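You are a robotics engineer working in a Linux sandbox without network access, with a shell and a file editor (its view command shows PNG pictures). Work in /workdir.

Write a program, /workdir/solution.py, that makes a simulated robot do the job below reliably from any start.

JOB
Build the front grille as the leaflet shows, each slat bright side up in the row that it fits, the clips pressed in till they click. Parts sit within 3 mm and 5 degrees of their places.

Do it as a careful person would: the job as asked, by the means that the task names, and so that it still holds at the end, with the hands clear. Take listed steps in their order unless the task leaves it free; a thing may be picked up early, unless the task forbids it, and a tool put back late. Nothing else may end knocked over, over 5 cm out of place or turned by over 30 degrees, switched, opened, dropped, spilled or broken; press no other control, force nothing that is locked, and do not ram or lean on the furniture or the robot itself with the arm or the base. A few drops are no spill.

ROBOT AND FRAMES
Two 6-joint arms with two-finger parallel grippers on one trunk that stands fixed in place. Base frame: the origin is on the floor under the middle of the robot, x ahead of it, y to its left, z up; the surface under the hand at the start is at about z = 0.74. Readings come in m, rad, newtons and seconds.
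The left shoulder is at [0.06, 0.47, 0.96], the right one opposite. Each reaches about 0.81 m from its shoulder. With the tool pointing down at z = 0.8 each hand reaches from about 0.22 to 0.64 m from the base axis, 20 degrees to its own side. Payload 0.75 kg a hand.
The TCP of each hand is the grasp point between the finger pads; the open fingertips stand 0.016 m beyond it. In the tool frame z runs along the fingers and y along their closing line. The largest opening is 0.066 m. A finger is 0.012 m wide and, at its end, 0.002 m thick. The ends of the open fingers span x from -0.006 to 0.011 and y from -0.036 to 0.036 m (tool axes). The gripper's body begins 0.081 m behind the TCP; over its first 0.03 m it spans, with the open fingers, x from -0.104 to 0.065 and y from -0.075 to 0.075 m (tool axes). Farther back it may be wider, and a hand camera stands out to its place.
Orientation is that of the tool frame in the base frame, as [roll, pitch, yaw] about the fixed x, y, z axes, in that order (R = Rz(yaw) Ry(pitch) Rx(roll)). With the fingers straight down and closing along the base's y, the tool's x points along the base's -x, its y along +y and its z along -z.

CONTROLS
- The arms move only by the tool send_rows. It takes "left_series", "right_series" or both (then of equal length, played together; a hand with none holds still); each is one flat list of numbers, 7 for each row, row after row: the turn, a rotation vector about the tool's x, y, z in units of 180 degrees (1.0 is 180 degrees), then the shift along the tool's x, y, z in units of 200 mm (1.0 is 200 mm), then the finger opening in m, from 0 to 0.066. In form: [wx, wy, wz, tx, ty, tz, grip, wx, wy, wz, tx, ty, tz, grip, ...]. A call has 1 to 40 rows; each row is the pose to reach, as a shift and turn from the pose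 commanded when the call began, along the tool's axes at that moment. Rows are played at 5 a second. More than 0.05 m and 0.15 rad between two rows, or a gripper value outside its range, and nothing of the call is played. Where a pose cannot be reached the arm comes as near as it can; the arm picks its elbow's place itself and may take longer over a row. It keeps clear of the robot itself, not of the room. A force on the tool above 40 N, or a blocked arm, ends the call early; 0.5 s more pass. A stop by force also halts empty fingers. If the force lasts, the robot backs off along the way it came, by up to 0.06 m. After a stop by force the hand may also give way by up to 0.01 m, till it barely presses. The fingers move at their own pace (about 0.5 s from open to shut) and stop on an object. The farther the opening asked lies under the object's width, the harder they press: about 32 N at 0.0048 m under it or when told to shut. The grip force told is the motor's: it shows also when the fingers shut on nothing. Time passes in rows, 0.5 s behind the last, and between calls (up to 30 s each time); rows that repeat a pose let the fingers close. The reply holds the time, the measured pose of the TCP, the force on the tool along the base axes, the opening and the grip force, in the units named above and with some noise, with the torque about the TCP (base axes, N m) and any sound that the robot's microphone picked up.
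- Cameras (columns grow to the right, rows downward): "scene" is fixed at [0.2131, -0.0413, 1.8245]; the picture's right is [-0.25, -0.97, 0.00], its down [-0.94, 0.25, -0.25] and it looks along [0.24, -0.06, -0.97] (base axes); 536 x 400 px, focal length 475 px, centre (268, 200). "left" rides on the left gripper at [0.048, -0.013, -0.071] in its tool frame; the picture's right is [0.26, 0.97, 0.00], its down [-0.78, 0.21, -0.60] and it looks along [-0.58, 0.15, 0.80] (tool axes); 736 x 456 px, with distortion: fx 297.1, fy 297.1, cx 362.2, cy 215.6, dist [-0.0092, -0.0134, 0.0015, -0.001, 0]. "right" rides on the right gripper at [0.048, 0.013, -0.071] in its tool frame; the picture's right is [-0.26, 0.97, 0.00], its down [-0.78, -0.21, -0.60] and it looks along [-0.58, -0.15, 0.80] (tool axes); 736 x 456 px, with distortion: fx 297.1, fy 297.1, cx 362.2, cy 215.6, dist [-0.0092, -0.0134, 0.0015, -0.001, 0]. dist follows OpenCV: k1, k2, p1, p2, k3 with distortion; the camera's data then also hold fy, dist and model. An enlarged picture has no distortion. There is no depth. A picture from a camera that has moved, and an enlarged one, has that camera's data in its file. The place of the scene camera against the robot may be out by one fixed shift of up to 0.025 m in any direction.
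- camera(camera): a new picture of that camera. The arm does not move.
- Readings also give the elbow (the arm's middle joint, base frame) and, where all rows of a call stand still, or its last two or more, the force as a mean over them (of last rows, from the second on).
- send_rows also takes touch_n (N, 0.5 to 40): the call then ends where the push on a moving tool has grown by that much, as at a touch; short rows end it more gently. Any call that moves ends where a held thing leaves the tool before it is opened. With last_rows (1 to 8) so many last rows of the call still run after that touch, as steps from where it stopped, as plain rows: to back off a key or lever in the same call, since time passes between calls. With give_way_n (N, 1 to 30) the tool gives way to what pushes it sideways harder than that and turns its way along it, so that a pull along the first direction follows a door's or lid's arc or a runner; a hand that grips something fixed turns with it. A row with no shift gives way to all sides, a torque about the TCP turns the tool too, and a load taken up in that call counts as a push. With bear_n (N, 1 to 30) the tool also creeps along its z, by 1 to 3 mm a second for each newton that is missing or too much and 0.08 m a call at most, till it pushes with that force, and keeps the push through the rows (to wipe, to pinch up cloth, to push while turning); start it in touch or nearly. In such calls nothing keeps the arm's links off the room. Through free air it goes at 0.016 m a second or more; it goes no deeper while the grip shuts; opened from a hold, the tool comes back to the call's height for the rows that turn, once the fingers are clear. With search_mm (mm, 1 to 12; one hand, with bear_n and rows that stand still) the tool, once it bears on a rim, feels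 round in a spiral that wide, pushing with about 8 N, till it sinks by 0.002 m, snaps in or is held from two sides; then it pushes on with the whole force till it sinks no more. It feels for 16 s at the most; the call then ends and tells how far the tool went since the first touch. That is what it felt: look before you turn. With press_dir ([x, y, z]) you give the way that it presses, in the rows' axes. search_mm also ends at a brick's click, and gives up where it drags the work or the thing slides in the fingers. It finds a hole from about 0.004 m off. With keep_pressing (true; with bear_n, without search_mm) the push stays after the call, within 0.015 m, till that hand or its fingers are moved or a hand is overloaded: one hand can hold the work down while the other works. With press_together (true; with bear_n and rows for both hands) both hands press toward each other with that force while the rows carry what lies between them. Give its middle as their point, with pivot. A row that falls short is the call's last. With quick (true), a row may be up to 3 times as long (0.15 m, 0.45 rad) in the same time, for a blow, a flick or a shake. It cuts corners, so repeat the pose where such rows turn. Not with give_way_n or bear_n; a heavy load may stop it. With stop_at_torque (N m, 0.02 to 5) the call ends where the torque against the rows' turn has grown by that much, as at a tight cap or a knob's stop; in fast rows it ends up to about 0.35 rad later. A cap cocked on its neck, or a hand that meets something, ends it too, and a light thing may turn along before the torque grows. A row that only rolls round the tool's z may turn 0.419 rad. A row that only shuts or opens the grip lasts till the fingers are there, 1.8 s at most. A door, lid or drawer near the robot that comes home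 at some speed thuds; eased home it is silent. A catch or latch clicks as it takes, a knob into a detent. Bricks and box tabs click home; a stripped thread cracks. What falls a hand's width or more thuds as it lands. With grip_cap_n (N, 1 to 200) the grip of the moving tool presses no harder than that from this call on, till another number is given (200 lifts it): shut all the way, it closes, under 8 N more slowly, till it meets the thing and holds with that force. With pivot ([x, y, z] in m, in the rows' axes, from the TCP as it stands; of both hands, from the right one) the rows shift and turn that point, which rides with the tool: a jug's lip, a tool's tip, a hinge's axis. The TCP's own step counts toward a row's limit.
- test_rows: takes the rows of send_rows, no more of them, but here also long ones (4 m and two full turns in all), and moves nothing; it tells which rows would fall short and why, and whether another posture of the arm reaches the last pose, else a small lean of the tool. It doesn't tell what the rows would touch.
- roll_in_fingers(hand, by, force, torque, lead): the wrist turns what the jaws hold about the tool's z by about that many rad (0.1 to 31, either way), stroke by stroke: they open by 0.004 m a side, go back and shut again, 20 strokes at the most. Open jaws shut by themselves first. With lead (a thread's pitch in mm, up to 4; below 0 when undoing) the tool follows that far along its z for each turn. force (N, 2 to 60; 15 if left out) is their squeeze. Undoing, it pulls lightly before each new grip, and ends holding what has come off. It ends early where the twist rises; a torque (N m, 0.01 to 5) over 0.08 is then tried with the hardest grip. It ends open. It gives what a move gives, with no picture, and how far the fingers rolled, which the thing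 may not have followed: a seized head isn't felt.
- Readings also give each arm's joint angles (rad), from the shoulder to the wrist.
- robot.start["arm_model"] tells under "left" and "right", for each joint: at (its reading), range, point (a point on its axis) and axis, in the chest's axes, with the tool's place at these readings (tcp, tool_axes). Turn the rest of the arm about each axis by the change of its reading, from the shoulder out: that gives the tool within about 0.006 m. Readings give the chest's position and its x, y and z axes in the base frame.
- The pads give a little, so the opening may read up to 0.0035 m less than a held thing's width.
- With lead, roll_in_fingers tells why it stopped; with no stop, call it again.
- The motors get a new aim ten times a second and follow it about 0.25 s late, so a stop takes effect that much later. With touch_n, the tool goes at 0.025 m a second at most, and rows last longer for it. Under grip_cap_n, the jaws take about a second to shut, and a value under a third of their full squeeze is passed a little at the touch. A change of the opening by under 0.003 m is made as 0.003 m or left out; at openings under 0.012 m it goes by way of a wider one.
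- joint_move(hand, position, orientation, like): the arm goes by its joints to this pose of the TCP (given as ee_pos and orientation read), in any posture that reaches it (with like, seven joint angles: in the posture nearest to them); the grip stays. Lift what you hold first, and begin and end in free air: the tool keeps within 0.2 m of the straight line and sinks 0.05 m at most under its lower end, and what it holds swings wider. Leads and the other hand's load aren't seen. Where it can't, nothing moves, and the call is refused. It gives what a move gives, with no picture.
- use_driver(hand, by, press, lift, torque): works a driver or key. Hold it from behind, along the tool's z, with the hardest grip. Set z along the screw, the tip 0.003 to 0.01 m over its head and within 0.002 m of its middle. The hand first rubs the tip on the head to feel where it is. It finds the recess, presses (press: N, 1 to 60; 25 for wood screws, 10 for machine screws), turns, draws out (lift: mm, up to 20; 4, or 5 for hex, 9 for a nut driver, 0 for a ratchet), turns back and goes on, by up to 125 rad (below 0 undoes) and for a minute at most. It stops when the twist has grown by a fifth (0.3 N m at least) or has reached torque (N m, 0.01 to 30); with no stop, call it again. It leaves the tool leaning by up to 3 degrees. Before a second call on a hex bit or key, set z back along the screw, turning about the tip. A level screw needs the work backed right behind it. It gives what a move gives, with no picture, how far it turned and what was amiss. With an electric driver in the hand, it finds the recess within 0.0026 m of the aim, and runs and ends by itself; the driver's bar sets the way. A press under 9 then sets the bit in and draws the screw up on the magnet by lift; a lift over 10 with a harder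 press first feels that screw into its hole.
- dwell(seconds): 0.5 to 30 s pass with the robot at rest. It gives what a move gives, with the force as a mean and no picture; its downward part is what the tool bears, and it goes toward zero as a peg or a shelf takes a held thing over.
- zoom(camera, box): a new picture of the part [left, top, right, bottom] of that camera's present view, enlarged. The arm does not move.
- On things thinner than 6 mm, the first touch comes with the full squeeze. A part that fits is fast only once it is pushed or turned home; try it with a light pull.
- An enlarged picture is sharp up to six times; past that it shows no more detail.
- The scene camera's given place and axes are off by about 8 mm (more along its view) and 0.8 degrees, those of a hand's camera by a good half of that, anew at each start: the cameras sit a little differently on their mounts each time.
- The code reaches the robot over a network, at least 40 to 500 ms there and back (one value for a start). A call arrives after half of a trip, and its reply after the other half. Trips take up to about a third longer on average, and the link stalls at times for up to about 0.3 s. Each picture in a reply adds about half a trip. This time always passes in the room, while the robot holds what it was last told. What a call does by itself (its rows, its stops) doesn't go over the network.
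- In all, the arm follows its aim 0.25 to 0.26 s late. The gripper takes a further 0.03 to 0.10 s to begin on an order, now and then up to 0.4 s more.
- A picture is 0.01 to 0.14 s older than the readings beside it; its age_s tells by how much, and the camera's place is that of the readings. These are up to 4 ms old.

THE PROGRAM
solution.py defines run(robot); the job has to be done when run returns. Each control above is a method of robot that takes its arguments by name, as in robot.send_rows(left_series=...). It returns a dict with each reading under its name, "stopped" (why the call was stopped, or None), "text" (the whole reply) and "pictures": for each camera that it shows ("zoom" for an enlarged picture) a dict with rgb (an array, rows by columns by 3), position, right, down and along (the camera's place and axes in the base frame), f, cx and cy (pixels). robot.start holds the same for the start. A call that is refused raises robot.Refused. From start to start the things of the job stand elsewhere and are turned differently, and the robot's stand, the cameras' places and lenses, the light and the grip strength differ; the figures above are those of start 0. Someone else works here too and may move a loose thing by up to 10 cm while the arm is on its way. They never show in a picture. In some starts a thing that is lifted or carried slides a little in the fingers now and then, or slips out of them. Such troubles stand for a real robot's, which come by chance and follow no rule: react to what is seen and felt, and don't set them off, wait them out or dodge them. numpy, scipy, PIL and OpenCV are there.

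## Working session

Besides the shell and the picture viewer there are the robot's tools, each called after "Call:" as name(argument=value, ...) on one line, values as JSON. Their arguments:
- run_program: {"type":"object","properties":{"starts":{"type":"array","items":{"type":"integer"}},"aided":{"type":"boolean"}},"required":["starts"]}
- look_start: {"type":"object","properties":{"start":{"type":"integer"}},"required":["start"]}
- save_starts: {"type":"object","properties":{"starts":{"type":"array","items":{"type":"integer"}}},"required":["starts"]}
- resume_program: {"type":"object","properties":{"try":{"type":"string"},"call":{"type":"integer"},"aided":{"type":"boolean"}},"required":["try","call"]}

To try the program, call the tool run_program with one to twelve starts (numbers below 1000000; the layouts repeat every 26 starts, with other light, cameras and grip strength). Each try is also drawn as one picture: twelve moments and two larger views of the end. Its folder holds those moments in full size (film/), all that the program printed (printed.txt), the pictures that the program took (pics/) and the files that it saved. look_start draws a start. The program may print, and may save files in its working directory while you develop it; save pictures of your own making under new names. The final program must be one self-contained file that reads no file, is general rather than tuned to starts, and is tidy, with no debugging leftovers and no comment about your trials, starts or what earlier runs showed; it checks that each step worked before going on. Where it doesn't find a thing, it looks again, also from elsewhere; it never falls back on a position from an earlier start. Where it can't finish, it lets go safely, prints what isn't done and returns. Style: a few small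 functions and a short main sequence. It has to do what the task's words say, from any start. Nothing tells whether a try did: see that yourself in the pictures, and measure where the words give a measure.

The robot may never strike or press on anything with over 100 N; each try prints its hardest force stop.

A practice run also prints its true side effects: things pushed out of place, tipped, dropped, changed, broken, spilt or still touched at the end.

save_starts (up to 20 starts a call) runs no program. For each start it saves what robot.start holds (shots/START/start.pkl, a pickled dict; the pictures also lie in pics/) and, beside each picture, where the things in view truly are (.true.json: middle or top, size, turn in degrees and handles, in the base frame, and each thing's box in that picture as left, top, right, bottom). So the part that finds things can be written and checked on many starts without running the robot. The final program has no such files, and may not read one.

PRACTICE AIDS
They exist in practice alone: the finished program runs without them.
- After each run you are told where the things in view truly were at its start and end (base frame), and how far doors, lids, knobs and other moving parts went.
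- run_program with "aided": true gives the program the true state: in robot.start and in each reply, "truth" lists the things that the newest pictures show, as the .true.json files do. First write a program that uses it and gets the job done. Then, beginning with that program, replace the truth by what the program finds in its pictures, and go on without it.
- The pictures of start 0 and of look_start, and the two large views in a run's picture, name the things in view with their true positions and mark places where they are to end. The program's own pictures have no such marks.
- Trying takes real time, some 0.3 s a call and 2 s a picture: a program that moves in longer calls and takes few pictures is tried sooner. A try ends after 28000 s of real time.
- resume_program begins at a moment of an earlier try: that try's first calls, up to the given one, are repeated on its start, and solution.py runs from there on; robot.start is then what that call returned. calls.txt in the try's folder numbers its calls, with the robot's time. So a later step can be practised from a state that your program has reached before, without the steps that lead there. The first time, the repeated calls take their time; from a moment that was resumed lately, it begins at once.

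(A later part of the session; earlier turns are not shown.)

```bash
cd /workdir && cat src/f_bench.py src/g_plan.py
```

```text
# ---------------------------------------------------------------- moving about

LIFT = 0.07
TABLE_TOP = Body([box([-1, -2, 0], [2, 2, TABLE])])
PLATFORM = Body([box([-1, -2, 0], [0.19, 2, 0.9])])
SLAT_GAZES = [pose(-0.055 * X), pose(0.055 * X)]
WIDE_GAZES = [pose(0.04 * Y) @ turned(X, -8), pose(-0.04 * Y) @ turned(X, 8)]
CLIP_GAZES = [turned(X, 17), turned(Y, -17), turned(X, -17)]
HAND_BOXES = np.array([[[-20, -76, -98], [20, 76, -70]], [[-40, -30, -200], [32, 30, -88]],
                       [[18, -26, -92], [65, 26, -68]], [[-118, -27, -137], [-38, 27, -92]]]) / 1000


@functools.lru_cache(maxsize=None)
def hand_body(width):
    return Body(finger_solids(width) + [box(*corners) for corners in HAND_BOXES])


def carried(arm, T):
    """The hand at T and what it holds, each with its pose."""
    return [(hand_body(round(arm.width, 3)), T)] + ([(arm.load.body, T @ arm.held)] if arm.load else [])


def gaps(bodies, things):
    return np.array([min(gap(*body, *thing) for body in bodies) for thing in things])


class Bench:
    """Both arms, the cameras, and the things on the table, each a body with its pose."""

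    def __init__(self, robot):
        self.robot, self.things = robot, {}
        self.arms = [Arm(robot, side) for side in ("left", "right")]
        self.scene_pose = camera_pose(robot.start["pictures"]["scene"])
        self.frame, self.grille = None, [prism(FRAME_OUTLINE, 0, FRAME_HEIGHT)]
        self.scene = self.earlier = self.stray = None
        for arm in self.arms:
            arm.jump(arm.parked)

    def other(self, arm):
        return self.arms[arm is self.arms[0]]

    def walls(self):
        """What a hand in transit has to keep clear of: everything low counts as a raised table."""
        leaflet = [self.things["leaflet"]] if "leaflet" in self.things else []
        return [(TABLE_TOP, pose(0.04 * Z)), (PLATFORM, np.eye(4))] + leaflet

    def travel(self, arm, q):
        """Takes the arm to q, by a higher and nearer way where the straight one is not free."""
        if arm.lost:
            arm.jump(arm.goal)
        things, ends = self.walls() + carried(self.other(arm), self.other(arm).tool()), [arm.tool(arm.goal), arm.tool(q)]
        needed = np.min([gaps(carried(arm, T), things) for T in ends], axis=0).clip(max=0.025) - 0.002
        best = -0.012, None
        for rise, back in ((0, 0), (0.04, 0.01), (0.08, 0.04), (0.14, 0.02), (0.06, 0.1), (0.14, 0.1), (0.2, 0.15)):
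            vias = [arm.solve(pose(rise * Z + back * unit((arm.shoulder - T[:3, 3]) * [1, 1, 0])) @ T) for T in ends]
            stops = [arm.goal] + [via for via in vias if via is not None and rise] + [q]
            path = [row for a, b in zip(stops, stops[1:]) for row in arm.swing(a, b)]
            spare = min((gaps(carried(arm, arm.tool(row)), things) - needed).min() for row in path)
            best = max(best, (spare, path), key=lambda option: option[0])
            if spare >= 0:
                break
        if rise: LOG('travel', arm.side, rise, back, round(best[0], 4))
        if best[1] is None:
            raise Trouble(f"there is no free way for the {arm.side} arm")
        if not arm.follow(best[1]):
            raise Trouble(f"the {arm.side} arm was stopped: {arm.reply['stopped']}")

    def park(self, *arms):
        for arm in arms:
            if norm(arm.goal - arm.parked) > 0.01:
                self.travel(arm, arm.parked)

    def look_at(self, T, spins, distance, shifts, gazes=(GAZE,)):
        """Views of T from above, one for each shift of the gaze in T's axes; the hand leans if it must."""
        point, level = T[:3, 3], pose(turn=yaw_of(T) * Z)
        arms = sorted((arm for arm in self.arms if not arm.load), key=lambda arm: norm(arm.shoulder - point))
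        for lean, gaze, arm in itertools.product(np.arange(0, 0.8, 0.07), gazes, arms):
            above, options = pose(point, lean * unit(np.cross(point - arm.shoulder, Z))) @ level, []
            for spin in spins:
                eyes = [above @ shift @ turned(Z, spin) @ pose(distance * Z) @ DOWN for shift in shifts]
                path = [arm.solve(eye @ inv(gaze) @ pose(-arm.mount[:3, 3])) for eye in eyes]
                if all(q is not None for q in path):
                    options.append(path)
            for path in sorted(options, key=lambda path: abs(path[0][5] - arm.goal[5])):
                if gaps([(hand_body(OPEN), arm.tool(q)) for q in path], self.walls()).min() > 0.012:
                    return self.look_along(arm, path)
        LOG('cannot look at', point)
        return []

    def look_along(self, arm, path):
        self.park(self.other(arm))
        arm.grip, views = OPEN, []
        for q in path:
            self.travel(arm, q)
            arm.send([arm.aim])
            views.append(arm.unfingered(arm.look()))
        return views

    def look_across(self, T, distance, shifts):
        """Views in which T's x axis runs across the picture."""
        return self.look_at(T, (90, -90), distance, shifts)

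    def look_around(self, point):
        """Close views of a point from three sides."""
        outward = min((point - arm.shoulder for arm in self.arms), key=norm)
        return self.look_at(axes_along(point, outward * [1, 1, 0]), range(0, 360, 45), 0.17, CLIP_GAZES,
                            (GAZE, turned(Y, -35), turned(Y, -52)))

    def overview(self):
        """The scene camera's whole view, put together from four enlarged quarters."""
        self.park(*self.arms)
        height, width = (size // 2 for size in self.robot.start["pictures"]["scene"]["rgb"].shape[:2])
        quarters = [self.robot.zoom(camera="scene", box=[x, y, x + width, y + height])["pictures"]["zoom"]
                    for y in (0, height) for x in (0, width)]
        a, b, c, d = (quarter["rgb"] for quarter in quarters)
        return View(dict(quarters[0], rgb=np.vstack([np.hstack([a, b]), np.hstack([c, d])])), self.scene_pose)

    def sightings(self):
        """The scene camera's view and then, for as long as more are asked for, the hands' views.

        The grille is blanked out, but for what has changed on it since the step began.
        """
        self.scene = self.overview()
        self.earlier = self.earlier or self.scene
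        if self.note_things(self.scene):
            self.measure_frame(self.look_across(self.frame, 0.27, SLAT_GAZES))
        yield self.scene.without(self.frame, self.grille, 1, changes(self.scene, self.earlier))
        for y in (0, 0.3, -0.3, 0.55, -0.55):
            for view in self.look_across(pose([0.48, y, TABLE]), 0.33, [np.eye(4)]):
                yield view.without(self.frame, self.grille, 1)

    def measure_frame(self, views):
        frame, share = fit_outline(self.frame, views, frame_edges, lambda view: view.warmth + view.light / 2,
                                   [0.004, 0.004, 0, 0, 0, 0.02], (9, 4, 3, 3))
        LOG('frame', round(share, 2), mm(step_to(self.frame, frame)[[0, 1, 5]]))
        if share > 0.5:
            self.frame = frame

    def note_things(self, view):
        """Notes where the larger things stand that a hand may meet; tells whether the frame has moved."""
        frame, share = spot_frame(view, [0.01, 0.01, 0, 0, 0, 0.05])
        moved = share > 0.5 and norm(step_to(self.frame, frame) * [1, 1, 0, 0, 0, 0.15]) > 0.005
        if moved:
            LOG('frame moved', mm(step_to(self.frame, frame)))
            self.frame = frame
        found = {"stand": (spot_stand(view), STAND_SOLIDS), "leaflet": (spot_leaflet(view, self.frame), [LEAFLET_SOLID]),
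                 "rest": (spot_rest(view), [prism(bar, 0, 0.012) for bar in REST_BARS])}
        LOG('things', round(share, 2), mm(step_to(self.frame, frame)[[0, 1, 5]]), np.round([v[0][0] for v in found.values()], 2))
        self.things = {name: (Body(solids), T) for name, ((score, T), solids) in found.items() if score > 0.15}
        return moved

    def set_up(self):
        """Ties the scene camera and both arms to the frame."""
        for _ in range(3):
            scene = self.overview()
            seen, _ = spot_frame(scene, [0.01, 0.01, 0.03, 0.01, 0.01, 0.05])
            self.frame = frame = pose([*seen[:2, 3], TABLE], yaw_of(seen) * Z)
            self.scene_pose = scene.T = frame @ inv(seen) @ scene.T
            self.note_things(scene)
            views = []
            for arm in self.arms:
                views.append(watch_honeycomb(arm, frame))
                self.park(arm)
            if not self.note_things(self.overview()) and all(len(v) >= 7 and calibrate(arm, v, frame) for arm, v in zip(self.arms, views)):
                for arm in self.arms:
                    find_fingers(arm)
                return
            self.arms = [Arm(self.robot, arm.side) for arm in self.arms]
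            for arm in self.arms:
                arm.jump(arm.parked)
        raise Trouble("the arms could not be calibrated on the frame")
# ---------------------------------------------------------------- planning grasps

TIP = np.array([0.0034, 0, 0.0157])
Grasp = collections.namedtuple("Grasp", "pose width cost")
Hold = collections.namedtuple("Hold", "arm grasp twin opening cost")


class Part:
    """A kind of part: its body, its grasps, and the turns after which it looks the same."""

    def __init__(self, solids, spins, entry, slack, taps, sway=(0, 0)):
        self.body, self.grasps = Body(solids), []
        self.twins = [turned(Z, spin) for spin in spins]
        self.entry, self.slack, self.taps, self.sway = entry, slack, np.insert(taps, 2, 0, axis=1) / 1000, np.divide(sway, 1000)

    def add_grasps(self, spot, width, beyond, leans, cost):
        """Grasps that close along the spot's y axis, the fingertips reaching beyond it."""
        for lean in sorted({*leans, *np.negative(leans)}):
            self.grasps.append(Grasp(spot @ turned(Y, lean) @ DOWN @ pose(beyond * Z - TIP), width, cost))


def slat_part(length):
    part = Part([box([-length / 2, -0.005, -0.008], [length / 2, 0.005, 0.008])], (0, 180), 0.016, 0.003,
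                [[0, 0]], (4, 2))
    for x in (0, 0.035, -0.035, 0.07, -0.07):
        part.add_grasps(pose(x * X), 0.01, 0.005, (0, 12, 24, 33), 900 * x * x)
        for roll, width, beyond in ((90, 0.016, 0.0028), (-90, 0.016, 0.0028), (180, 0.01, 0.005)):
            part.add_grasps(pose(x * X) @ turned(X, roll), width, beyond, (0, 12, 24), 900 * x * x)
    return part


def surround_part():
    part = Part([prism(rail, 0, SURROUND_HEIGHT) for rail in RAILS], (0,), 0.007, 0,
                [[0, 0]], (2.5, 2))
    for x, y, spin in itertools.product((0, 0.035, -0.035), (0.085, -0.085), (0, 180)):
        part.add_grasps(pose([x, y, 0.0095]) @ turned(Z, spin), 0.02, 0.0025, (0, 12, 24, 33), 4000 * x * x)
    return part


def clip_part():
    part = Part(CLIP_SOLIDS, range(0, 360, 15), 0.028, 0.014, [[0, 0], *circle(2.5, 5), *circle(4.5, 7)])
    for lean in (0, 12, 24, 33):
        part.add_grasps(pose((0.002 + 0.005 * np.sin(np.radians(lean))) * Z), 0.017, 0, [lean], 0)
    part.add_grasps(pose(0.005 * Z), 0.017, 0.004, (42, 53, 65, 77, 90, 103, 113, 122), 1)
    part.add_grasps(pose(0.005 * Z), 0.017, 0.0015, (53, 65, 77, 90, 103), 8)
    part.add_grasps(pose(-0.013 * Z), 0.006, 0.0045, (77, 90, 103, 113, 122), 0)
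    part.add_grasps(pose(-0.019 * Z), 0.006, 0.003, (45, 60, 68, 90, 103, 113, 122), 3)
    part.add_grasps(pose(-0.009 * Z) @ turned(X, 90), 0.038, 0.0025, [0], 4)
    return part


def shut_fingertips():
    """A spot to be touched with shut fingertips, as a part."""
    part = Part(CLIP_SOLIDS, range(0, 360, 15), 0, 0, [[0, 0]])
    part.add_grasps(np.eye(4), 0, 0, (0, 12, 24, 33), 0)
    for roll in (15, -15, 30, -30):
        part.add_grasps(turned(X, roll), 0, 0, (0, 24), 2)
    return part


def tightness(least_gap):
    return (max(0, 0.004 - least_gap) / 0.0015) ** 2


def holds(arms, part, T, things, spares):
    """The best way for each arm to have each grasp on a part that lies at T."""
    found = []
    for arm, grasp in itertools.product(arms, part.grasps):
        options = []
        for twin in part.twins:
            tool = T @ twin @ grasp.pose
            ends = [arm.solve(raised(tool, height)) if tool[2, 2] < -0.6 else None for height in (-0.005, LIFT)]
            if all(q is not None for q in ends):
                strain = 8 * (1 + tool[2, 2]) + 5 * max(0, 0.9 - ends[1][2]) + 0.1 * ends[0][5] ** 2
                options.append((grasp.cost + strain, twin, tool))
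        best = Hold(arm, grasp, None, None, 40)
        for cost, twin, tool in sorted(options, key=lambda option: option[0]):
            for spare in spares:
                extra, opening = 400 * (spares[0] - spare), round(grasp.width + spare, 3)
                if cost + extra < best.cost:
                    least = gaps([(hand_body(opening), tool)], things + [(TABLE_TOP, pose(-0.002 * Z))]).min()
                    best = min(best, Hold(arm, grasp, twin, opening, cost + extra + tightness(least)), key=lambda h: h.cost)
        if best.twin is not None:
            found.append(best)
    return found


def take_cost(arms, part, T, things):
    return min((hold.cost for hold in holds(arms, part, T, things, [0.012, 0.007])), default=40)


def pushes(arms, part, T, things):
    """Straight pushes that move the clip at T into the open: the cost, the arm, the first and the last pose."""
    head, finger = apply(T, 0.005 * Z), shut_fingertips()
    for way in np.insert(circle(1, 18), 2, 0, axis=1):
        slid = [pose(length * way) @ T for length in (0.008, 0.016, 0.026, 0.04)]
        rubbing = max(0, 0.001 - gaps([(part.body, raised(S, 0.005)) for S in slid], things).min())
        if rubbing > 0.004:
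            continue
        cost = 1500 * rubbing + take_cost(arms, part, slid[-1], things)
        behind = ((apply(T, part.body.points) - head) @ way).min() - 0.012
        for aside in (0, 0.004, -0.004):
            start, stroke = pose(head + behind * way + aside * np.cross(Z, way) - 0.005 * Z), 0.028 - behind
            swept = [(body, pose(-length * way) @ S) for body, S in things for length in np.linspace(0, stroke, 6)]
            for hold in holds(arms, finger, start, swept, [0]):
                first = start @ hold.twin @ hold.grasp.pose
                if hold.arm.solve(raised(pose(stroke * way) @ first, LIFT)) is not None:
                    yield cost + hold.cost + 700 * abs(aside) - 100 * behind, hold.arm, first, pose(stroke * way) @ first


def meeting(bench, part, giver, taker):
    """Where one hand can pass the part to the other: the cost, the part's pose and the taker's twin."""
    options = []
    for twin in part.twins:
        a, b = giver.grasp.pose, twin @ taker.grasp.pose
        if -0.75 < a[:3, 2] @ b[:3, 2] < 0.6:
            options.append((2 * abs(a[:3, 1] @ b[:3, 1]), twin, b))
    best = 20, None, None
    for cost, twin, b in sorted(options, key=lambda option: option[0]):
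        if cost >= best[0]:
            break
        cost += tightness(gap(hand_body(round(giver.grasp.width + 0.008, 3)), a,
                              hand_body(round(taker.grasp.width + 0.012, 3)), b) - 0.001)
        leftward = unit(b[:3, 2] - a[:3, 2]) * np.sign(giver.arm.shoulder[1])
        middle, up = pose((a[:3, 3] + b[:3, 3]) / 2), -unit(a[:3, 2] + b[:3, 2])
        middle[:3, :3] = np.c_[np.cross(leftward, up), leftward, up]
        for pitch, roll, x, y in itertools.product((-15, -45), (0, 20, -20), (0.42, 0.48), (0, 0.08, -0.08)):
            T = pose([x, y, TABLE + 0.18]) @ turned(Y, pitch) @ turned(X, roll) @ inv(middle)
            tools = [(arm, T @ tool @ pose(-back * Z)) for arm, tool in ((giver.arm, a), (taker.arm, b)) for back in (0, 0.06)]
            if cost < best[0] and all(arm.solve(tool) is not None for arm, tool in tools):
                if gaps([(part.body, T)] + [(hand_body(0.03), tool) for _, tool in tools], bench.walls()).min() > 0.02:
                    best = cost, T, twin
    return best


def plan(bench, part, takes, puts):
    """The cheapest chain of holds that leads from a take to a put, and the meetings between them."""
    def offer(cost, chain, meetings):
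        put = ends.get((chain[-1].arm, id(chain[-1].grasp)))
        heapq.heappush(queue, (cost + min(put.cost if put else np.inf, 8 + least), next(order), cost, chain, meetings))

    ends, least = {(put.arm, id(put.grasp)): put for put in puts}, min((put.cost for put in puts), default=np.inf)
    queue, order, reached = [], itertools.count(), set()
    for take in takes:
        offer(take.cost, [take], [])
    while queue and queue[0][0] < 70:
        total, _, cost, chain, meetings = heapq.heappop(queue)
        key = chain[-1].arm, id(chain[-1].grasp)
        if key in reached:
            continue
        if len(meetings) < len(chain) - 1:
            extra, T, twin = meeting(bench, part, *chain[-2:])
            if T is not None:
                offer(cost + extra, chain[:-1] + [chain[-1]._replace(twin=twin)], meetings + [T])
        elif key in ends and cost + ends[key].cost <= total:
            return total, chain + [ends[key]], meetings
        else:
            reached.add(key)
            for grasp in part.grasps:
                offer(cost + 8 + grasp.cost, chain + [Hold(bench.other(key[0]), grasp, None, None, 0)], meetings)
    return np.inf, None, None
```

```bash
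cd /workdir && cat src/h_hands.py src/i_job.py src/x_dev.py src/x_full.py src/x_look.py src/x_res.py
```

```text
# ---------------------------------------------------------------- handling parts

def close_on(arm, part, T, grasp):
    """Shuts the fingers on the part at T; the pads centre it, the rest stays as it was."""
    arm.set_grip(0)
    shift = step_to(inv(grasp.pose), inv(arm.tool()) @ T)
    LOG('closed', arm.side, mm(arm.width), mm(grasp.width), mm(shift))
    if not -0.0035 < arm.width - grasp.width < 0.002:
        arm.set_grip(min(OPEN, max(arm.width, grasp.width) + 0.008))
        return False
    arm.load, arm.held, arm.grasp = part, stepped(inv(grasp.pose), shift * [1, 0, 1, 0, 1, 0]), grasp
    return True


def let_go(arm):
    arm.load = None
    arm.set_grip(arm.grasp.width + 0.009)


def check_grip(arm):
    if arm.width < arm.grasp.width - 0.0035:
        arm.load = None
        raise Trouble("the part slipped out of the fingers")


def lifts_stand(bench, arm):
    """Whether the hand's camera sees the clip stand off the table."""
    if "stand" not in bench.things:
        return False
    view, T = arm.look(), bench.things["stand"][1]
    spots = apply(T, grid([-0.1, -0.02], [0.101, 0.021], 0.005, 0.004))
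    yellow = np.float32((yellowness(view) > 0.55) & (view.light > 30))
    down, up = (np.nan_to_num(view.sample(yellow, view.project(spots + lift * Z))).mean() for lift in (0, LIFT))
    LOG('stand', round(down, 2), round(up, 2))
    return up > 0.5 * down + 0.15


def hover(bench, arm, tool, opening, height):
    """Brings the empty hand to rest above the pose tool, ready to go straight down."""
    bench.park(bench.other(arm))
    bench.travel(arm, arm.solve(raised(tool, LIFT)))
    arm.set_grip(opening)
    arm.settle(raised(tool, height), tool)


def push(bench, arm, first, last):
    hover(bench, arm, first, 0, 0.035)
    arm.slide(first, 0.005)
    if arm.make_good() < 0.004:
        arm.slide(last, 0.003)
    LOG('pushed', mm(step_to(last, arm.tool())[:3]))
    arm.slide(raised(arm.tool(arm.goal), LIFT), 0.008)


def pick(bench, part, T, take):
    arm, tool = take.arm, T @ take.twin @ take.grasp.pose
    hover(bench, arm, tool, take.opening, 0.022)
    arm.slide(tool, 0.005)
    held = arm.make_good() < 0.004 and close_on(arm, part, T @ take.twin, take.grasp)
    arm.slide(raised(tool, LIFT), 0.008)
    if not held:
        raise Trouble("the fingers did not get hold of the part")
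    check_grip(arm)
    if part.body.radius < 0.05 and lifts_stand(bench, arm):
        arm.slide(tool, 0.005)
        let_go(arm)
        arm.slide(raised(tool, LIFT), 0.008)
        raise Trouble("the stand came up with the clip")
    return arm


def hand_over(bench, giver, T, hold):
    part, taker = giver.load, hold.arm
    bench.park(taker)
    bench.travel(giver, giver.solve(T @ inv(giver.held)))
    giver.send([giver.aim] * 2)
    check_grip(giver)
    tool = giver.tool() @ giver.held @ hold.twin @ hold.grasp.pose
    taker.set_grip(hold.grasp.width + 0.012)
    bench.travel(taker, taker.solve(tool @ pose(-0.06 * Z)))
    taker.settle(tool @ pose(-0.022 * Z), tool)
    taker.slide(tool, 0.005)
    missing, before = taker.make_good(), giver.tool()
    giver.take(taker.reply)
    LOG('giver moved', mm(step_to(before, giver.tool())))
    held = missing < 0.004 and close_on(taker, part, giver.tool() @ giver.held @ hold.twin, hold.grasp)
    leaver = giver if held else taker
    if held:
        let_go(giver)
    leaver.slide(leaver.tool(leaver.goal) @ pose(-0.05 * Z), 0.008)
    bench.park(leaver)
    if not held:
        raise Trouble("the other hand did not get hold of the part")
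    return taker


def lower(arm, part, T, tool):
    """Lowers the held part to T, swaying it past the edges, till it is blocked; returns what is missing."""
    corners, trace = itertools.cycle(rectangle(*part.sway) @ T[:3, :2].T), []
    missing = step_to(tool, arm.tool())[:3]
    for height in np.arange(part.entry + 0.001, -0.006, -0.002 if part.sway.any() else -0.006):
        sway = (missing[2] > part.slack + 0.002) * np.clip((missing[2] - height) / 0.006, 1, 1.5)
        arm.slide(pose(sway * next(corners) + height * Z) @ tool, 0.003)
        check_grip(arm)
        missing = step_to(tool, arm.tool())[:3]
        trace.append('%.1f,%.1f,%.0f' % tuple(mm(missing @ OUT['frame'][:3, :3])))
        if missing[2] - height > (0.012 if part.sway.any() else 0.007):
            break
    LOG('low', *trace)
    return missing


def insert(bench, arm, T):
    """Lowers the held part to T, trying beside it if it lands on an edge; lets go once it is in."""
    part = arm.load
    bench.travel(arm, arm.solve(raised(T @ inv(arm.held), LIFT)))
    for tap in part.taps:
        check_grip(arm)
        tool = T @ pose(tap) @ inv(arm.held)
        arm.settle(raised(tool, part.entry + 0.006), tool)
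        missing = lower(arm, part, T, tool)
        if part.sway.any() or missing[2] < part.slack and norm(missing[:2]) < 0.006:
            arm.slide(raised(tool, max(0, missing[2] - 0.003)))
            let_go(arm)
            break
    arm.slide(raised(tool, LIFT), 0.008)
    if arm.load:
        raise Trouble("the part does not go into its place")


def carry(bench, part, T, things, chain, meetings, target):
    arm = pick(bench, part, T, chain[0])
    for place, hold in zip(meetings, chain[1:]):
        arm = hand_over(bench, arm, place, hold)
    insert(bench, arm, target @ chain[-1].twin)


def set_down(bench, arm):
    """Lays what the hand holds on the nearest bare spot of the table."""
    things = [*bench.things.values(), (Body(bench.grille), bench.frame), (PLATFORM, np.eye(4))]
    taken = cv2.dilate(greyness(bench.scene), np.ones((25, 25)))
    spots = grid([0.36, -0.64], [0.62, 0.66], TABLE, 0.04).reshape(-1, 3)
    lean = np.degrees(np.arctan2(arm.held[2, 0], abs(arm.held[0, 0]) + 1e-9)) * np.sign(arm.held[0, 0])
    for spot in spots[np.argsort(norm(spots - arm.tool()[:3, 3], axis=1))]:
        for yaw in range(0, 360, 30):
            tool = pose(spot) @ turned(Z, yaw) @ DOWN @ turned(Y, np.clip(lean, -33, 33))
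            tool = raised(tool, TABLE + 0.001 - min(apply(T, body.points)[:, 2].min() for body, T in carried(arm, tool)))
            above = arm.solve(raised(tool, LIFT))
            under = bench.scene.sample(taken, bench.scene.project(apply(tool @ arm.held, arm.load.body.points))[None])
            if above is not None and arm.solve(tool) is not None and under.max() < 0.5 \
                    and gaps(carried(arm, tool), things).min() > 0.03:
                bench.travel(arm, above)
                arm.slide(tool, 0.008)
                let_go(arm)
                arm.slide(raised(tool, LIFT), 0.008)
                return
    raise Trouble("there is no bare spot to lay the part on")


def press(bench, T):
    """Presses the head of the clip at T with shut fingertips; tells whether it clicked."""
    hold = min(holds(bench.arms, shut_fingertips(), raised(T, 0.01), [], [0]), key=lambda hold: hold.cost)
    arm, tool = hold.arm, raised(T, 0.01) @ hold.twin @ hold.grasp.pose
    hover(bench, arm, tool, 0, 0.022)
    clicks = arm.clicks
    for depth in np.arange(0.002, 0.06, 0.004):
        arm.slide(raised(tool, -depth), 0.004)
        sunk, force = tool[2, 3] - arm.tool()[2, 3], arm.reply[arm.side + "_wrist_force"]
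        if arm.clicks > clicks or arm.lost or norm(force) > 37 or sunk > 0.006:
            break
    LOG('press', mm(depth), mm(step_to(tool, arm.tool())[:3]), force, arm.clicks - clicks)
    arm.slide(raised(tool, LIFT), 0.008)
    return arm.clicks > clicks
# ---------------------------------------------------------------- the job

TRIES = 5
DECK = 0.024
HOLES = [[0.1517, 0.085], [-0.1517, 0.085], [0.1143, -0.085], [-0.1143, -0.085]]


def move_part(bench, part, T, things, targets, chance):
    """Takes the part at T to whichever target is the easiest; returns that target's index."""
    fixed = [*bench.things.values(), (PLATFORM, np.eye(4))]
    takes = holds(bench.arms, part, T, fixed + things, [0.012, 0.007])
    takes = [take._replace(cost=take.cost + chance()) for take in takes]
    plans = [plan(bench, part, takes, holds(bench.arms, part, target, fixed + things[:1], [0.009])) for target in targets]
    index = int(np.argmin([cost for cost, _, _ in plans]))
    cost, chain, meetings = plans[index]
    if chain is None:
        raise Trouble("no grasp leads from where the part lies to its place")
    LOG('plan', round(cost, 1), *['%s %s %d c%.1f %s;' % (h.arm.side[0], mm(apply(h.grasp.pose, TIP)), np.degrees(np.arccos(-h.grasp.pose[2, 2])), h.cost, h.opening) for h in chain])
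    carry(bench, part, T, things, chain, meetings, targets[index])
    return index


def sits(T, seat, points):
    return norm(apply(T, points) - apply(seat, points), axis=1).max() < 0.004


def slat_guesses(bench, length):
    if bench.stray is not None:
        yield bench.stray
    for view in bench.sightings():
        yield from (T for T, _ in sorted(spot_slats(view), key=lambda slat: abs(slat[1] - length)))


def find_slat(bench, length):
    """The pose of the slat of this length, and the other slats near it."""
    for guess in slat_guesses(bench, length):
        views = bench.look_across(guess, 0.25, SLAT_GAZES)
        if not views:
            continue
        bars = spot_slats(views[0].without(bench.frame, bench.grille, 1), guess[:2, 3] + [[-0.25], [0.25]])
        near = [T for T, _ in bars if abs(apply(inv(guess), T[:3, 3])[1]) < 0.06]
        if not any(abs(apply(inv(guess), T[:3, 3])[1]) < 0.015 for T in near):
            near.append(guess)
        slats = [measure_slat(views, T) or (raised(T, -0.004), 0.3) for T in near]
        for T, found in slats:
            if found == length:
                return T, [(slat_part(other).body, S) for S, other in slats if norm((S - T)[:3, 3]) > 0.008]
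    raise Trouble("the slat is nowhere to be seen")


def slat_seat(bench, row):
    return bench.frame @ pose([0, 0.054 - 0.027 * row, 0.016])


def fit_slat(bench, row, chance):
    T, neighbours = find_slat(bench, SLAT_LENGTHS[row])
    floor = Body([prism(FRAME_OUTLINE, 0, 0.008)]), bench.frame
    move_part(bench, slat_part(SLAT_LENGTHS[row]), T, [floor] + neighbours, [slat_seat(bench, row)], chance)


def slat_sits(bench, row):
    views = bench.look_across(slat_seat(bench, row), 0.27, SLAT_GAZES)
    bench.measure_frame(views)
    T, length = measure_slat(views, raised(slat_seat(bench, row), 0.012)) or (None, None)
    LOG('SEATED', length and mm(step_to(np.eye(4), inv(slat_seat(bench, row)) @ T)))
    bench.stray = length and raised(T, 0.007)
    return length == SLAT_LENGTHS[row] and sits(T, slat_seat(bench, row), np.outer([-0.15, 0.15], X) + 0.007 * Z)


def measure_surround(bench, guess, on_frame):
    """The surround's pose near the guess; None if it is not there."""
    views = bench.look_across(guess, 0.27, WIDE_GAZES)
    if views:
        T, share = fit_outline(guess, views, surround_edges, lambda view: -view.light if on_frame else view.warmth,
                               [0.01, 0.01, 0.004, 0.02, 0.02, 0.05], (14, 6, 3, 3))
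        LOG('surround', round(share, 2), mm(step_to(guess, T)))
        return T if share > 0.55 else None


def find_surround(bench):
    if bench.stray is not None:
        return bench.stray
    for view in bench.sightings():
        score, guess = spot_surround(view)
        T = measure_surround(bench, guess, False) if score > 0.3 else None
        if T is not None:
            return T
    raise Trouble("the surround is nowhere to be seen")


def fit_surround(bench, chance):
    T = find_surround(bench)
    deck = Body([prism(FRAME_OUTLINE, 0, DECK)]), bench.frame
    move_part(bench, surround_part(), T, [deck], [raised(bench.frame, DECK)], chance)


def surround_sits(bench):
    """Whether the surround lies flat on the deck; if so, the frame's place is taken from it."""
    T = bench.stray = measure_surround(bench, raised(bench.frame, DECK), True)
    if T is None:
        return False
    frame = pose([*T[:2, 3], TABLE], yaw_of(T) * Z)
    heights = apply(T, prism(SURROUND_OUTER, 0, 0))[:, 2] - TABLE - DECK
    LOG('SEATED', mm(heights[:4]))
    if heights.max() < 0.0025:
        bench.frame, bench.stray = frame, None
    return bench.stray is None


def find_clips(bench):
    """The poses of a loose clip and of its neighbours."""
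    for view in bench.sightings():
        for place in spot_clips(view):
            views = bench.look_around(np.r_[place[:2], TABLE + 0.02])
            clips = views and measure_clips([view.without(bench.frame, bench.grille, 1) for view in views], place)
            if clips:
                return clips
    raise Trouble("no clip is to be seen")


def fit_clip(bench, holes, chance):
    """Sets a clip into one of the open holes and presses it till it clicks."""
    part, clips = clip_part(), sorted(find_clips(bench), key=lambda T: T[2, 2] < 0.99)
    if clips[0][2, 2] > 0.99 and abs(clips[0][2, 3] - TABLE - 0.0335) < 0.003:
        clips[0][2, 3] = TABLE + 0.034
    seats = [pose([*hole, DECK + SURROUND_HEIGHT + 0.001]) for hole in holes]
    grille = Body([prism(FRAME_OUTLINE, 0, 0.029), prism(SURROUND_OUTER, 0, 0.036)]), bench.frame
    fixed = [grille, *bench.things.values()]
    LOG('take cost', round(take_cost(bench.arms, part, clips[0], fixed), 1))
    if clips[0][2, 2] < 0.99 and take_cost(bench.arms, part, clips[0], fixed) > 12 + chance():
        best = min(pushes(bench.arms, part, clips[0], fixed), key=lambda option: option[0] + chance(), default=[np.inf])
        LOG('push cost', round(best[0], 1))
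        if best[0] < 35:
            return push(bench, *best[1:])
    clicks = sum(arm.clicks for arm in bench.arms)
    index = move_part(bench, part, clips[0], [grille] + [(part.body, T) for T in clips[1:]],
                      [bench.frame @ seat for seat in seats], chance)
    for count in range(4):
        if sum(arm.clicks for arm in bench.arms) > clicks:
            del holes[index]
            return
        if count < 3 and (count == 0 or surround_sits(bench)):
            press(bench, bench.frame @ seats[index])
    raise Trouble("the clip does not click")


def free_hands(bench):
    """Lays down whatever the hands still hold."""
    for arm in bench.arms:
        arm.send([arm.aim])
        if arm.load and arm.width > arm.grasp.width - 0.0035:
            set_down(bench, arm)
        arm.load = None


def attempt(bench, name, work, done):
    """Repeats a step, with more and more chance in its plan, till it is seen to be done."""
    rng = np.random.default_rng(0)
    bench.earlier = bench.stray = None
    for count in range(TRIES):
        try:
            LOG('=====', name, count)
            work(lambda: rng.uniform(0, 3 * count))
        except Trouble as trouble:
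            LOG('TROUBLE', trouble)
            free_hands(bench)
        if done():
            return
    raise Trouble(f"{name} is not in place")


def build(robot):
    bench = Bench(robot)
    bench.set_up()
    SAVE(bench)
    for row in range(5):
        attempt(bench, f"slat {row + 1}", lambda chance: fit_slat(bench, row, chance), lambda: slat_sits(bench, row))
    attempt(bench, "the surround", lambda chance: fit_surround(bench, chance), lambda: surround_sits(bench))
    bench.grille.append(prism(SURROUND_OUTER, 0, 0.05))
    holes = list(HOLES)
    for count in range(1, 5):
        attempt(bench, f"clip {count}", lambda chance: fit_clip(bench, holes, chance),
                lambda: len(holes) == 4 - count and surround_sits(bench))
    bench.park(*bench.arms)
import pickle
np.set_printoptions(precision=4, suppress=True, linewidth=200)
class Tap:
    def __init__(s, robot): s.robot, s.start, s.log = robot, robot.start, []; s.Refused = robot.Refused; s.truth = robot.start.get('truth'); _tap[:] = [s]; globals()['_log_file'] = 'log.txt'
    def __getattr__(s, name):
        def call(**kw):
            r = getattr(s.robot, name)(**kw)
            s.log.append((name, kw, {k: v for k, v in r.items() if k != 'pictures'})); s.pictures = r.get('pictures')
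            if r.get('stopped'): LOG('STOP', name, r['stopped'])
            if r.get('truth'): s.truth = r['truth']
            return r
        return call
def tool(p, yaw=0, lean=0, leandir=0):
    a = np.radians(leandir)
    return pose(p, np.radians(lean) * np.array([np.sin(a), -np.cos(a), 0])) @ turned(Z, yaw) @ DOWN
def park(arm):
    s = np.sign(arm.shoulder[1]); return np.array([s * 1.07, -0.1, 1.6, 0, 1.5, 0])
def slim(v):
    d = dict(v.__dict__); d.pop('rgb'); d.pop('light'); d.pop('warmth'); return d
LOGS = []
def LOG(*a):
    LOGS.append(' '.join(str(x) for x in a))
    if _log_file: open(_log_file, 'a').write('%s %s\n' % (len(_tap[0].log) if _tap else '', LOGS[-1]))
_log_file = None; _tap = []
def mm(x): return (np.asarray(x) * 1000).round(1)
OUT = {}
def SAVE(b): OUT['cal'] = {a.side: dict(base=a.base, offsets=a.offsets, mount=a.mount, tip=a.tip) for a in b.arms}; OUT['frame'] = b.frame; OUT['scene'] = b.scene_pose; OUT['given'] = {a.side: a.given_mount for a in b.arms}; OUT['shape'] = b.robot.start['pictures']['scene']['rgb'].shape
def truth(b, name):
    return [t for t in b.robot.truth or [] if name in t['name']]
def PEEK(arm):
    arm.look(); n = 'clip' if arm.load.body.radius < 0.05 else 'surround' if len(arm.load.twins) == 1 else 'grille slat'
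    OUT.setdefault('peeks', []).append((len(arm.robot.log), arm.side, arm.tool(), arm.held, n, arm.robot.truth))
def run(robot):
    robot = Tap(robot)
    try: build(robot)
    except Trouble as t: print('NOT DONE', t)
    except Exception:
        import traceback; t = traceback.format_exc(); LOG(t); print(t[-250:])
    finally:
        OUT['log'] = robot.log; pickle.dump(OUT, open('out.pkl', 'wb'))
def go(b):
    OUT['clips'] = []
    view = next(b.sightings()); OUT['things'] = {k: (v[0].solids, v[1]) for k, v in b.things.items()}
    places = spot_clips(view); LOG('spots', mm(places))
    for place in places[:4]:
        views = b.look_around(np.r_[place[:2], TABLE + 0.02])
        OUT['clips'].append((place, views and measure_clips([v.without(b.frame, b.grille, 1) for v in views], place)))
def run(robot):
    robot = Tap(robot)
    try: b = Bench(robot); b.set_up(); SAVE(b); go(b)
    except Trouble as t: print('NOT DONE', t)
    except Exception:
        import traceback; t = traceback.format_exc(); LOG(t); print(t[-250:])
    finally:
        OUT['log'] = robot.log; pickle.dump(OUT, open('out.pkl', 'wb'))
def restore(robot):
    r = robot.send_rows(left_series=[0, 0, 0, 0, 0, 0, robot.start['left_grip_width']]) if 'left_ee_pos' in robot.start else robot.dwell(seconds=0.5)
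    st = dict(r); st['pictures'] = {'scene': dict(rgb=np.zeros(ST['shape']))}
    for side in ('left', 'right'):
        T = pose(r[side + '_ee_pos'], Rotation.from_euler('xyz', r[side + '_orientation']).as_rotvec()) @ ST['given'][side]
        st['pictures'][side] = dict(position=T[:3, 3], right=T[:3, 0], down=T[:3, 1], along=T[:3, 2])
    robot.start = st
    b = Bench.__new__(Bench); b.robot, b.things, b.frame, b.scene_pose = robot, {}, ST['frame'], ST['scene']
    b.arms = [Arm(robot, s) for s in ('left', 'right')]
    for a in b.arms:
        a.__dict__.update(ST['cal'][a.side]); a.jump(a.q)
    SAVE(b)
    return b
def run(robot):
    robot = Tap(robot)
    try: go(restore(robot))
    except Trouble as t: print('NOT DONE', t)
    except Exception:
        import traceback; t = traceback.format_exc(); LOG(t); print(t[-250:])
    finally:
        OUT['log'] = robot.log; pickle.dump(OUT, open('out.pkl', 'wb'))
```

```bash
cd /workdir && cat dev/lib.py dev/ed.py dev/lg.sh dev/sm.py dev/mkres.py; ls dev runs | head -150
```

```text
import glob,json,pickle,time,sys,os
for f in sorted(glob.glob('/workdir/src/[a-w]_*.py')): exec(compile(open(f).read(),f,'exec'))
exec(open('/workdir/src/x_dev.py').read())
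from u import mont,gam,rd,ld
def pic(f):
    p=json.load(open(f)); p['rgb']=cv2.imread(f[:-4]+'png')[...,::-1].copy()
    for k in ('position','right','down','along','dist'):
        if k in p: p[k]=np.array(p[k],float)
    return p
def pics(n,s,kind='*'): return [pic(f) for f in sorted(glob.glob(rd(n,s)+f'/pics/*_{kind}.json')) if 'true' not in f]
class Fake:
    def __init__(s,start): s.start=pickle.load(open(f'/workdir/shots/{start%26}/start.pkl','rb')); s.queue=[]
    def camera(s,camera): return {'pictures':{camera:s.queue.pop(0)}}
    def zoom(s,camera,box): return {'pictures':{'zoom':s.queue.pop(0)}}
def asview(arm,p): arm.robot.queue=[p]; return arm.look()
def draw(view,T,outline,im=None,col=(0,255,0),spacing=0.004):
    im=gam(np.nan_to_num(view.rgb)).copy() if im is None else im
    P,_=along(*outline(view,T),spacing)
    for u in view.project(apply(T,P)):
        if abs(u).max()<5000: cv2.circle(im,(int(round(u[0])),int(round(u[1]))),1,col,-1)
    return im
def stitched(o):
    t=o['tiles']; p=dict(t[0]); p['rgb']=np.vstack([np.hstack([t[0]['rgb'],t[1]['rgb']]),np.hstack([t[2]['rgb'],t[3]['rgb']])]); return p
def survey(s): return ld(15 if s<12 else 16,s,'out.pkl')
def things(s): return json.load(open(f'/workdir/shots/{s%26}/pics/000_scene.true.json'))['things']
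def calarm(s,side,c):
    a=Arm(Fake(s),side); a.base,a.offsets,a.mount,a.tip=c['base'],c['offsets'],c['mount'],c['tip']; return a
def runarm(n,s,side,c):
    f=Fake(s); f.start['pictures'][side]=pics(n,s,side)[0]; a=Arm(f,side); a.base,a.offsets,a.mount,a.tip=c['base'],c['offsets'],c['mount'],c['tip']; return a
def runviews(n,s,lo=0,hi=99999,kinds=('left','right')):
    "calibrated hand views of a run, by call number"
    o=ld(n,s,'out.pkl'); files=sorted((f for f in glob.glob(rd(n,s)+'/pics/*.json') if 'true' not in f),key=lambda f:int(os.path.basename(f).split('_')[0]))
    calls=[(i+1,e) for i,e in enumerate(o['log']) if e[0] in('camera','zoom')]; files=files[len(files)-len(calls):]; out=[]
    for (c,e),f in zip(calls,files):
        side=e[1]['camera']
        if lo<=c<=hi and side in kinds:
            p=pic(f)
            if side=='scene': v=View(p,o['scene'])
            else:
                a=calarm(s,side,o['cal'][side]); a.given_mount=o['given'][side] if 'given' in o else a.given_mount
                a.width=next(x[2][side+'_grip_width'] for x in o['log'][c::-1] if side+'_grip_width' in x[2]); v=asview(a,p); v.tool=v.T@inv(a.mount)
            v.call,v.side,v.pic=c,side,p; out.append(v)
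    return out,o
def rect(v,T,lo,hi,z,cell):
    return np.nan_to_num(v.sample(v.rgb,v.project(apply(T,grid(lo,hi,z,cell)))))[::-1]
def bench_of(n,s):
    o=ld(n,s,'out.pkl'); b=Bench.__new__(Bench); b.arms=[calarm(s,side,o['cal'][side]) for side in ('left','right')]; b.frame=o['frame']
    b.things={k:(Body(v[0]),v[1]) for k,v in o.get('things',{}).items()}; b.grille=[prism(FRAME_OUTLINE,0,FRAME_HEIGHT)]; b.scene_pose=o['scene']
    for a in b.arms: a.goal=a.q=a.parked
    return b,o
import glob
def path(f): return glob.glob('/workdir/src/'+f+'*')[0]
def sub(f,a,b,n=1):
    s=open(path(f)).read(); assert s.count(a)>=1,(f,a); open(path(f),'w').write(s.replace(a,b) if n==0 else s.replace(a,b,n))
def cut(f,a,b,new):
    s=open(path(f)).read(); i=s.index(a); j=s.index(b,i) if b else len(s); open(path(f),'w').write(s[:i]+new+s[j:])
#!/bin/bash
# lg.sh run start [pattern of lines to drop] [from call] [to call]
grep -v '^ \|^$' /workdir/runs/$(printf %03d $1)_start$2/log.txt | awk -v a=${4:-0} -v b=${5:-99999} '$1>=a && $1<=b' | grep -Ev " (${3:-zzz})" | tr -s ' ' | sed 's/\[ /[/g; s/ \]/]/g' | cut -c1-230
# sm.py run [starts]: short summary of full runs
import sys,glob,re,pickle,os
n=int(sys.argv[1]); dirs=sorted(glob.glob('/workdir/runs/%03d_start*'%n),key=lambda d:int(d.split('start')[1]))
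for d in dirs:
    s=int(d.split('start')[1])
    if sys.argv[2:] and str(s) not in sys.argv[2:]: continue
    out=[]
    for l in open(d+'/log.txt'):
        w=l.split(None,1)
        if len(w)<2: continue
        if w[1].startswith('====='):
            m=w[1].split(); out.append('| %s%s@%s'%(m[1][0]+m[2][0] if m[1]!='the' else 'S',"'"*int(m[-1]),w[0]))
        elif w[1].startswith('TROUBLE'): out.append('T(%s)'%w[1][8:45].strip())
        elif w[1].startswith('STOP'): out.append('STOP(%s)'%re.sub(r'.*?\): ','',w[1])[:32].strip())
        elif w[1].startswith('frame moved'): out.append('FRAME MOVED')
        elif w[1].startswith('cannot'): out.append('nolook')
        elif w[1].startswith('plan'): out.append('p%.0f/%d'%(float(w[1].split()[1]),w[1].count(';')-2))
        elif w[1].startswith('press'): out.append('click' if w[1].strip().endswith('1') else 'NOCLICK')
        elif 'Error' in l: out.append(l.strip())
    print(s,s%26,' '.join(out)); print('   ',open(d+'/printed.txt').read().strip()[-200:])
# mkres.py run start exp : builds solution.py for resume_program
import sys,base64,zlib,subprocess
from lib import *
n,s,exp=int(sys.argv[1]),int(sys.argv[2]),sys.argv[3]
o=ld(n,s,'out.pkl'); st={k:o[k] for k in('cal','frame','scene')}
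if 'given' in o: st['given']=o['given']; st['shape']=o['shape']
else:
    p=pickle.load(open(f'/workdir/shots/{s}/start.pkl','rb')); st['shape']=p['pictures']['scene']['rgb'].shape
    f=Fake(s); f.start=p; st['given']={x:Arm(f,x).given_mount for x in('left','right')}
blob=base64.b64encode(zlib.compress(pickle.dumps(st))).decode()
src=''.join(open(f).read() for f in sorted(glob.glob('/workdir/src/[a-w]_*.py')))+open('/workdir/src/x_dev.py').read()
src+=f'\nimport base64,zlib\nST=pickle.loads(zlib.decompress(base64.b64decode("{blob}")))\n'+open('/workdir/src/x_res.py').read()+open(f'/workdir/src/x_{exp}.py').read()
compile(src,'s','exec'); open('/workdir/solution.py','w').write(src)
dev:
aims.py
base0.py
cal.pkl
cal2.pkl
cal3.pkl
cam0.py
d32.pkl
e1.py
e2.py
ed.py
fing0.py
kin0.py
kin1.py
kin2.py
lat0.py
lg.sh
lib.py
loc0.py
mkres.py
p1.py
p2.py
p3.py
p4.py
p5.py
p6.py
q1.py
q10.py
q11.py
q2.py
q3.py
q4.py
q5.py
q6.py
q7.py
q8.py
q9.py
r1.py
r2.py
r3.py
r4.py
r5.py
s0.py
s1.py
s10.py
s2.py
s3.py
s4.py
s5.py
s6.py
s7.py
s8.py
s9.py
sm.py
t1.py
t2.py
t3.py
u.py
v1.py
v2.py

runs:
003_start0
004_start0
005_start0
006_start0
007_start0
008_start0
008_start10
008_start15
008_start9
009_start1
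009_start15
010_start1
010_start15
011_start1
011_start15
012_start1
013_start0
013_start17
013_start18
013_start7
014_start0
014_start17
014_start18
014_start7
015_start0
015_start1
015_start10
015_start11
015_start2
015_start3
015_start4
015_start5
015_start6
015_start7
015_start8
015_start9
016_start12
016_start13
016_start14
016_start15
016_start16
016_start17
016_start18
016_start19
016_start20
016_start21
016_start22
016_start23
017_start13
017_start19
017_start22
018_start5
018_start9
019_start0
019_start1
019_start3
020_start0
020_start2
020_start9
021_start9
022_start9
023_start9
024_start9
025_start1
025_start17
025_start18
026_start18
027_start18
028_start18
029_start0
029_start1
029_start10
029_start13
029_start14
029_start18
030_start13
030_start14
031_start26
031_start27
031_start30
031_start32
031_start34
031_start36
031_start37
031_start38
031_start39
031_start40
031_start41
```

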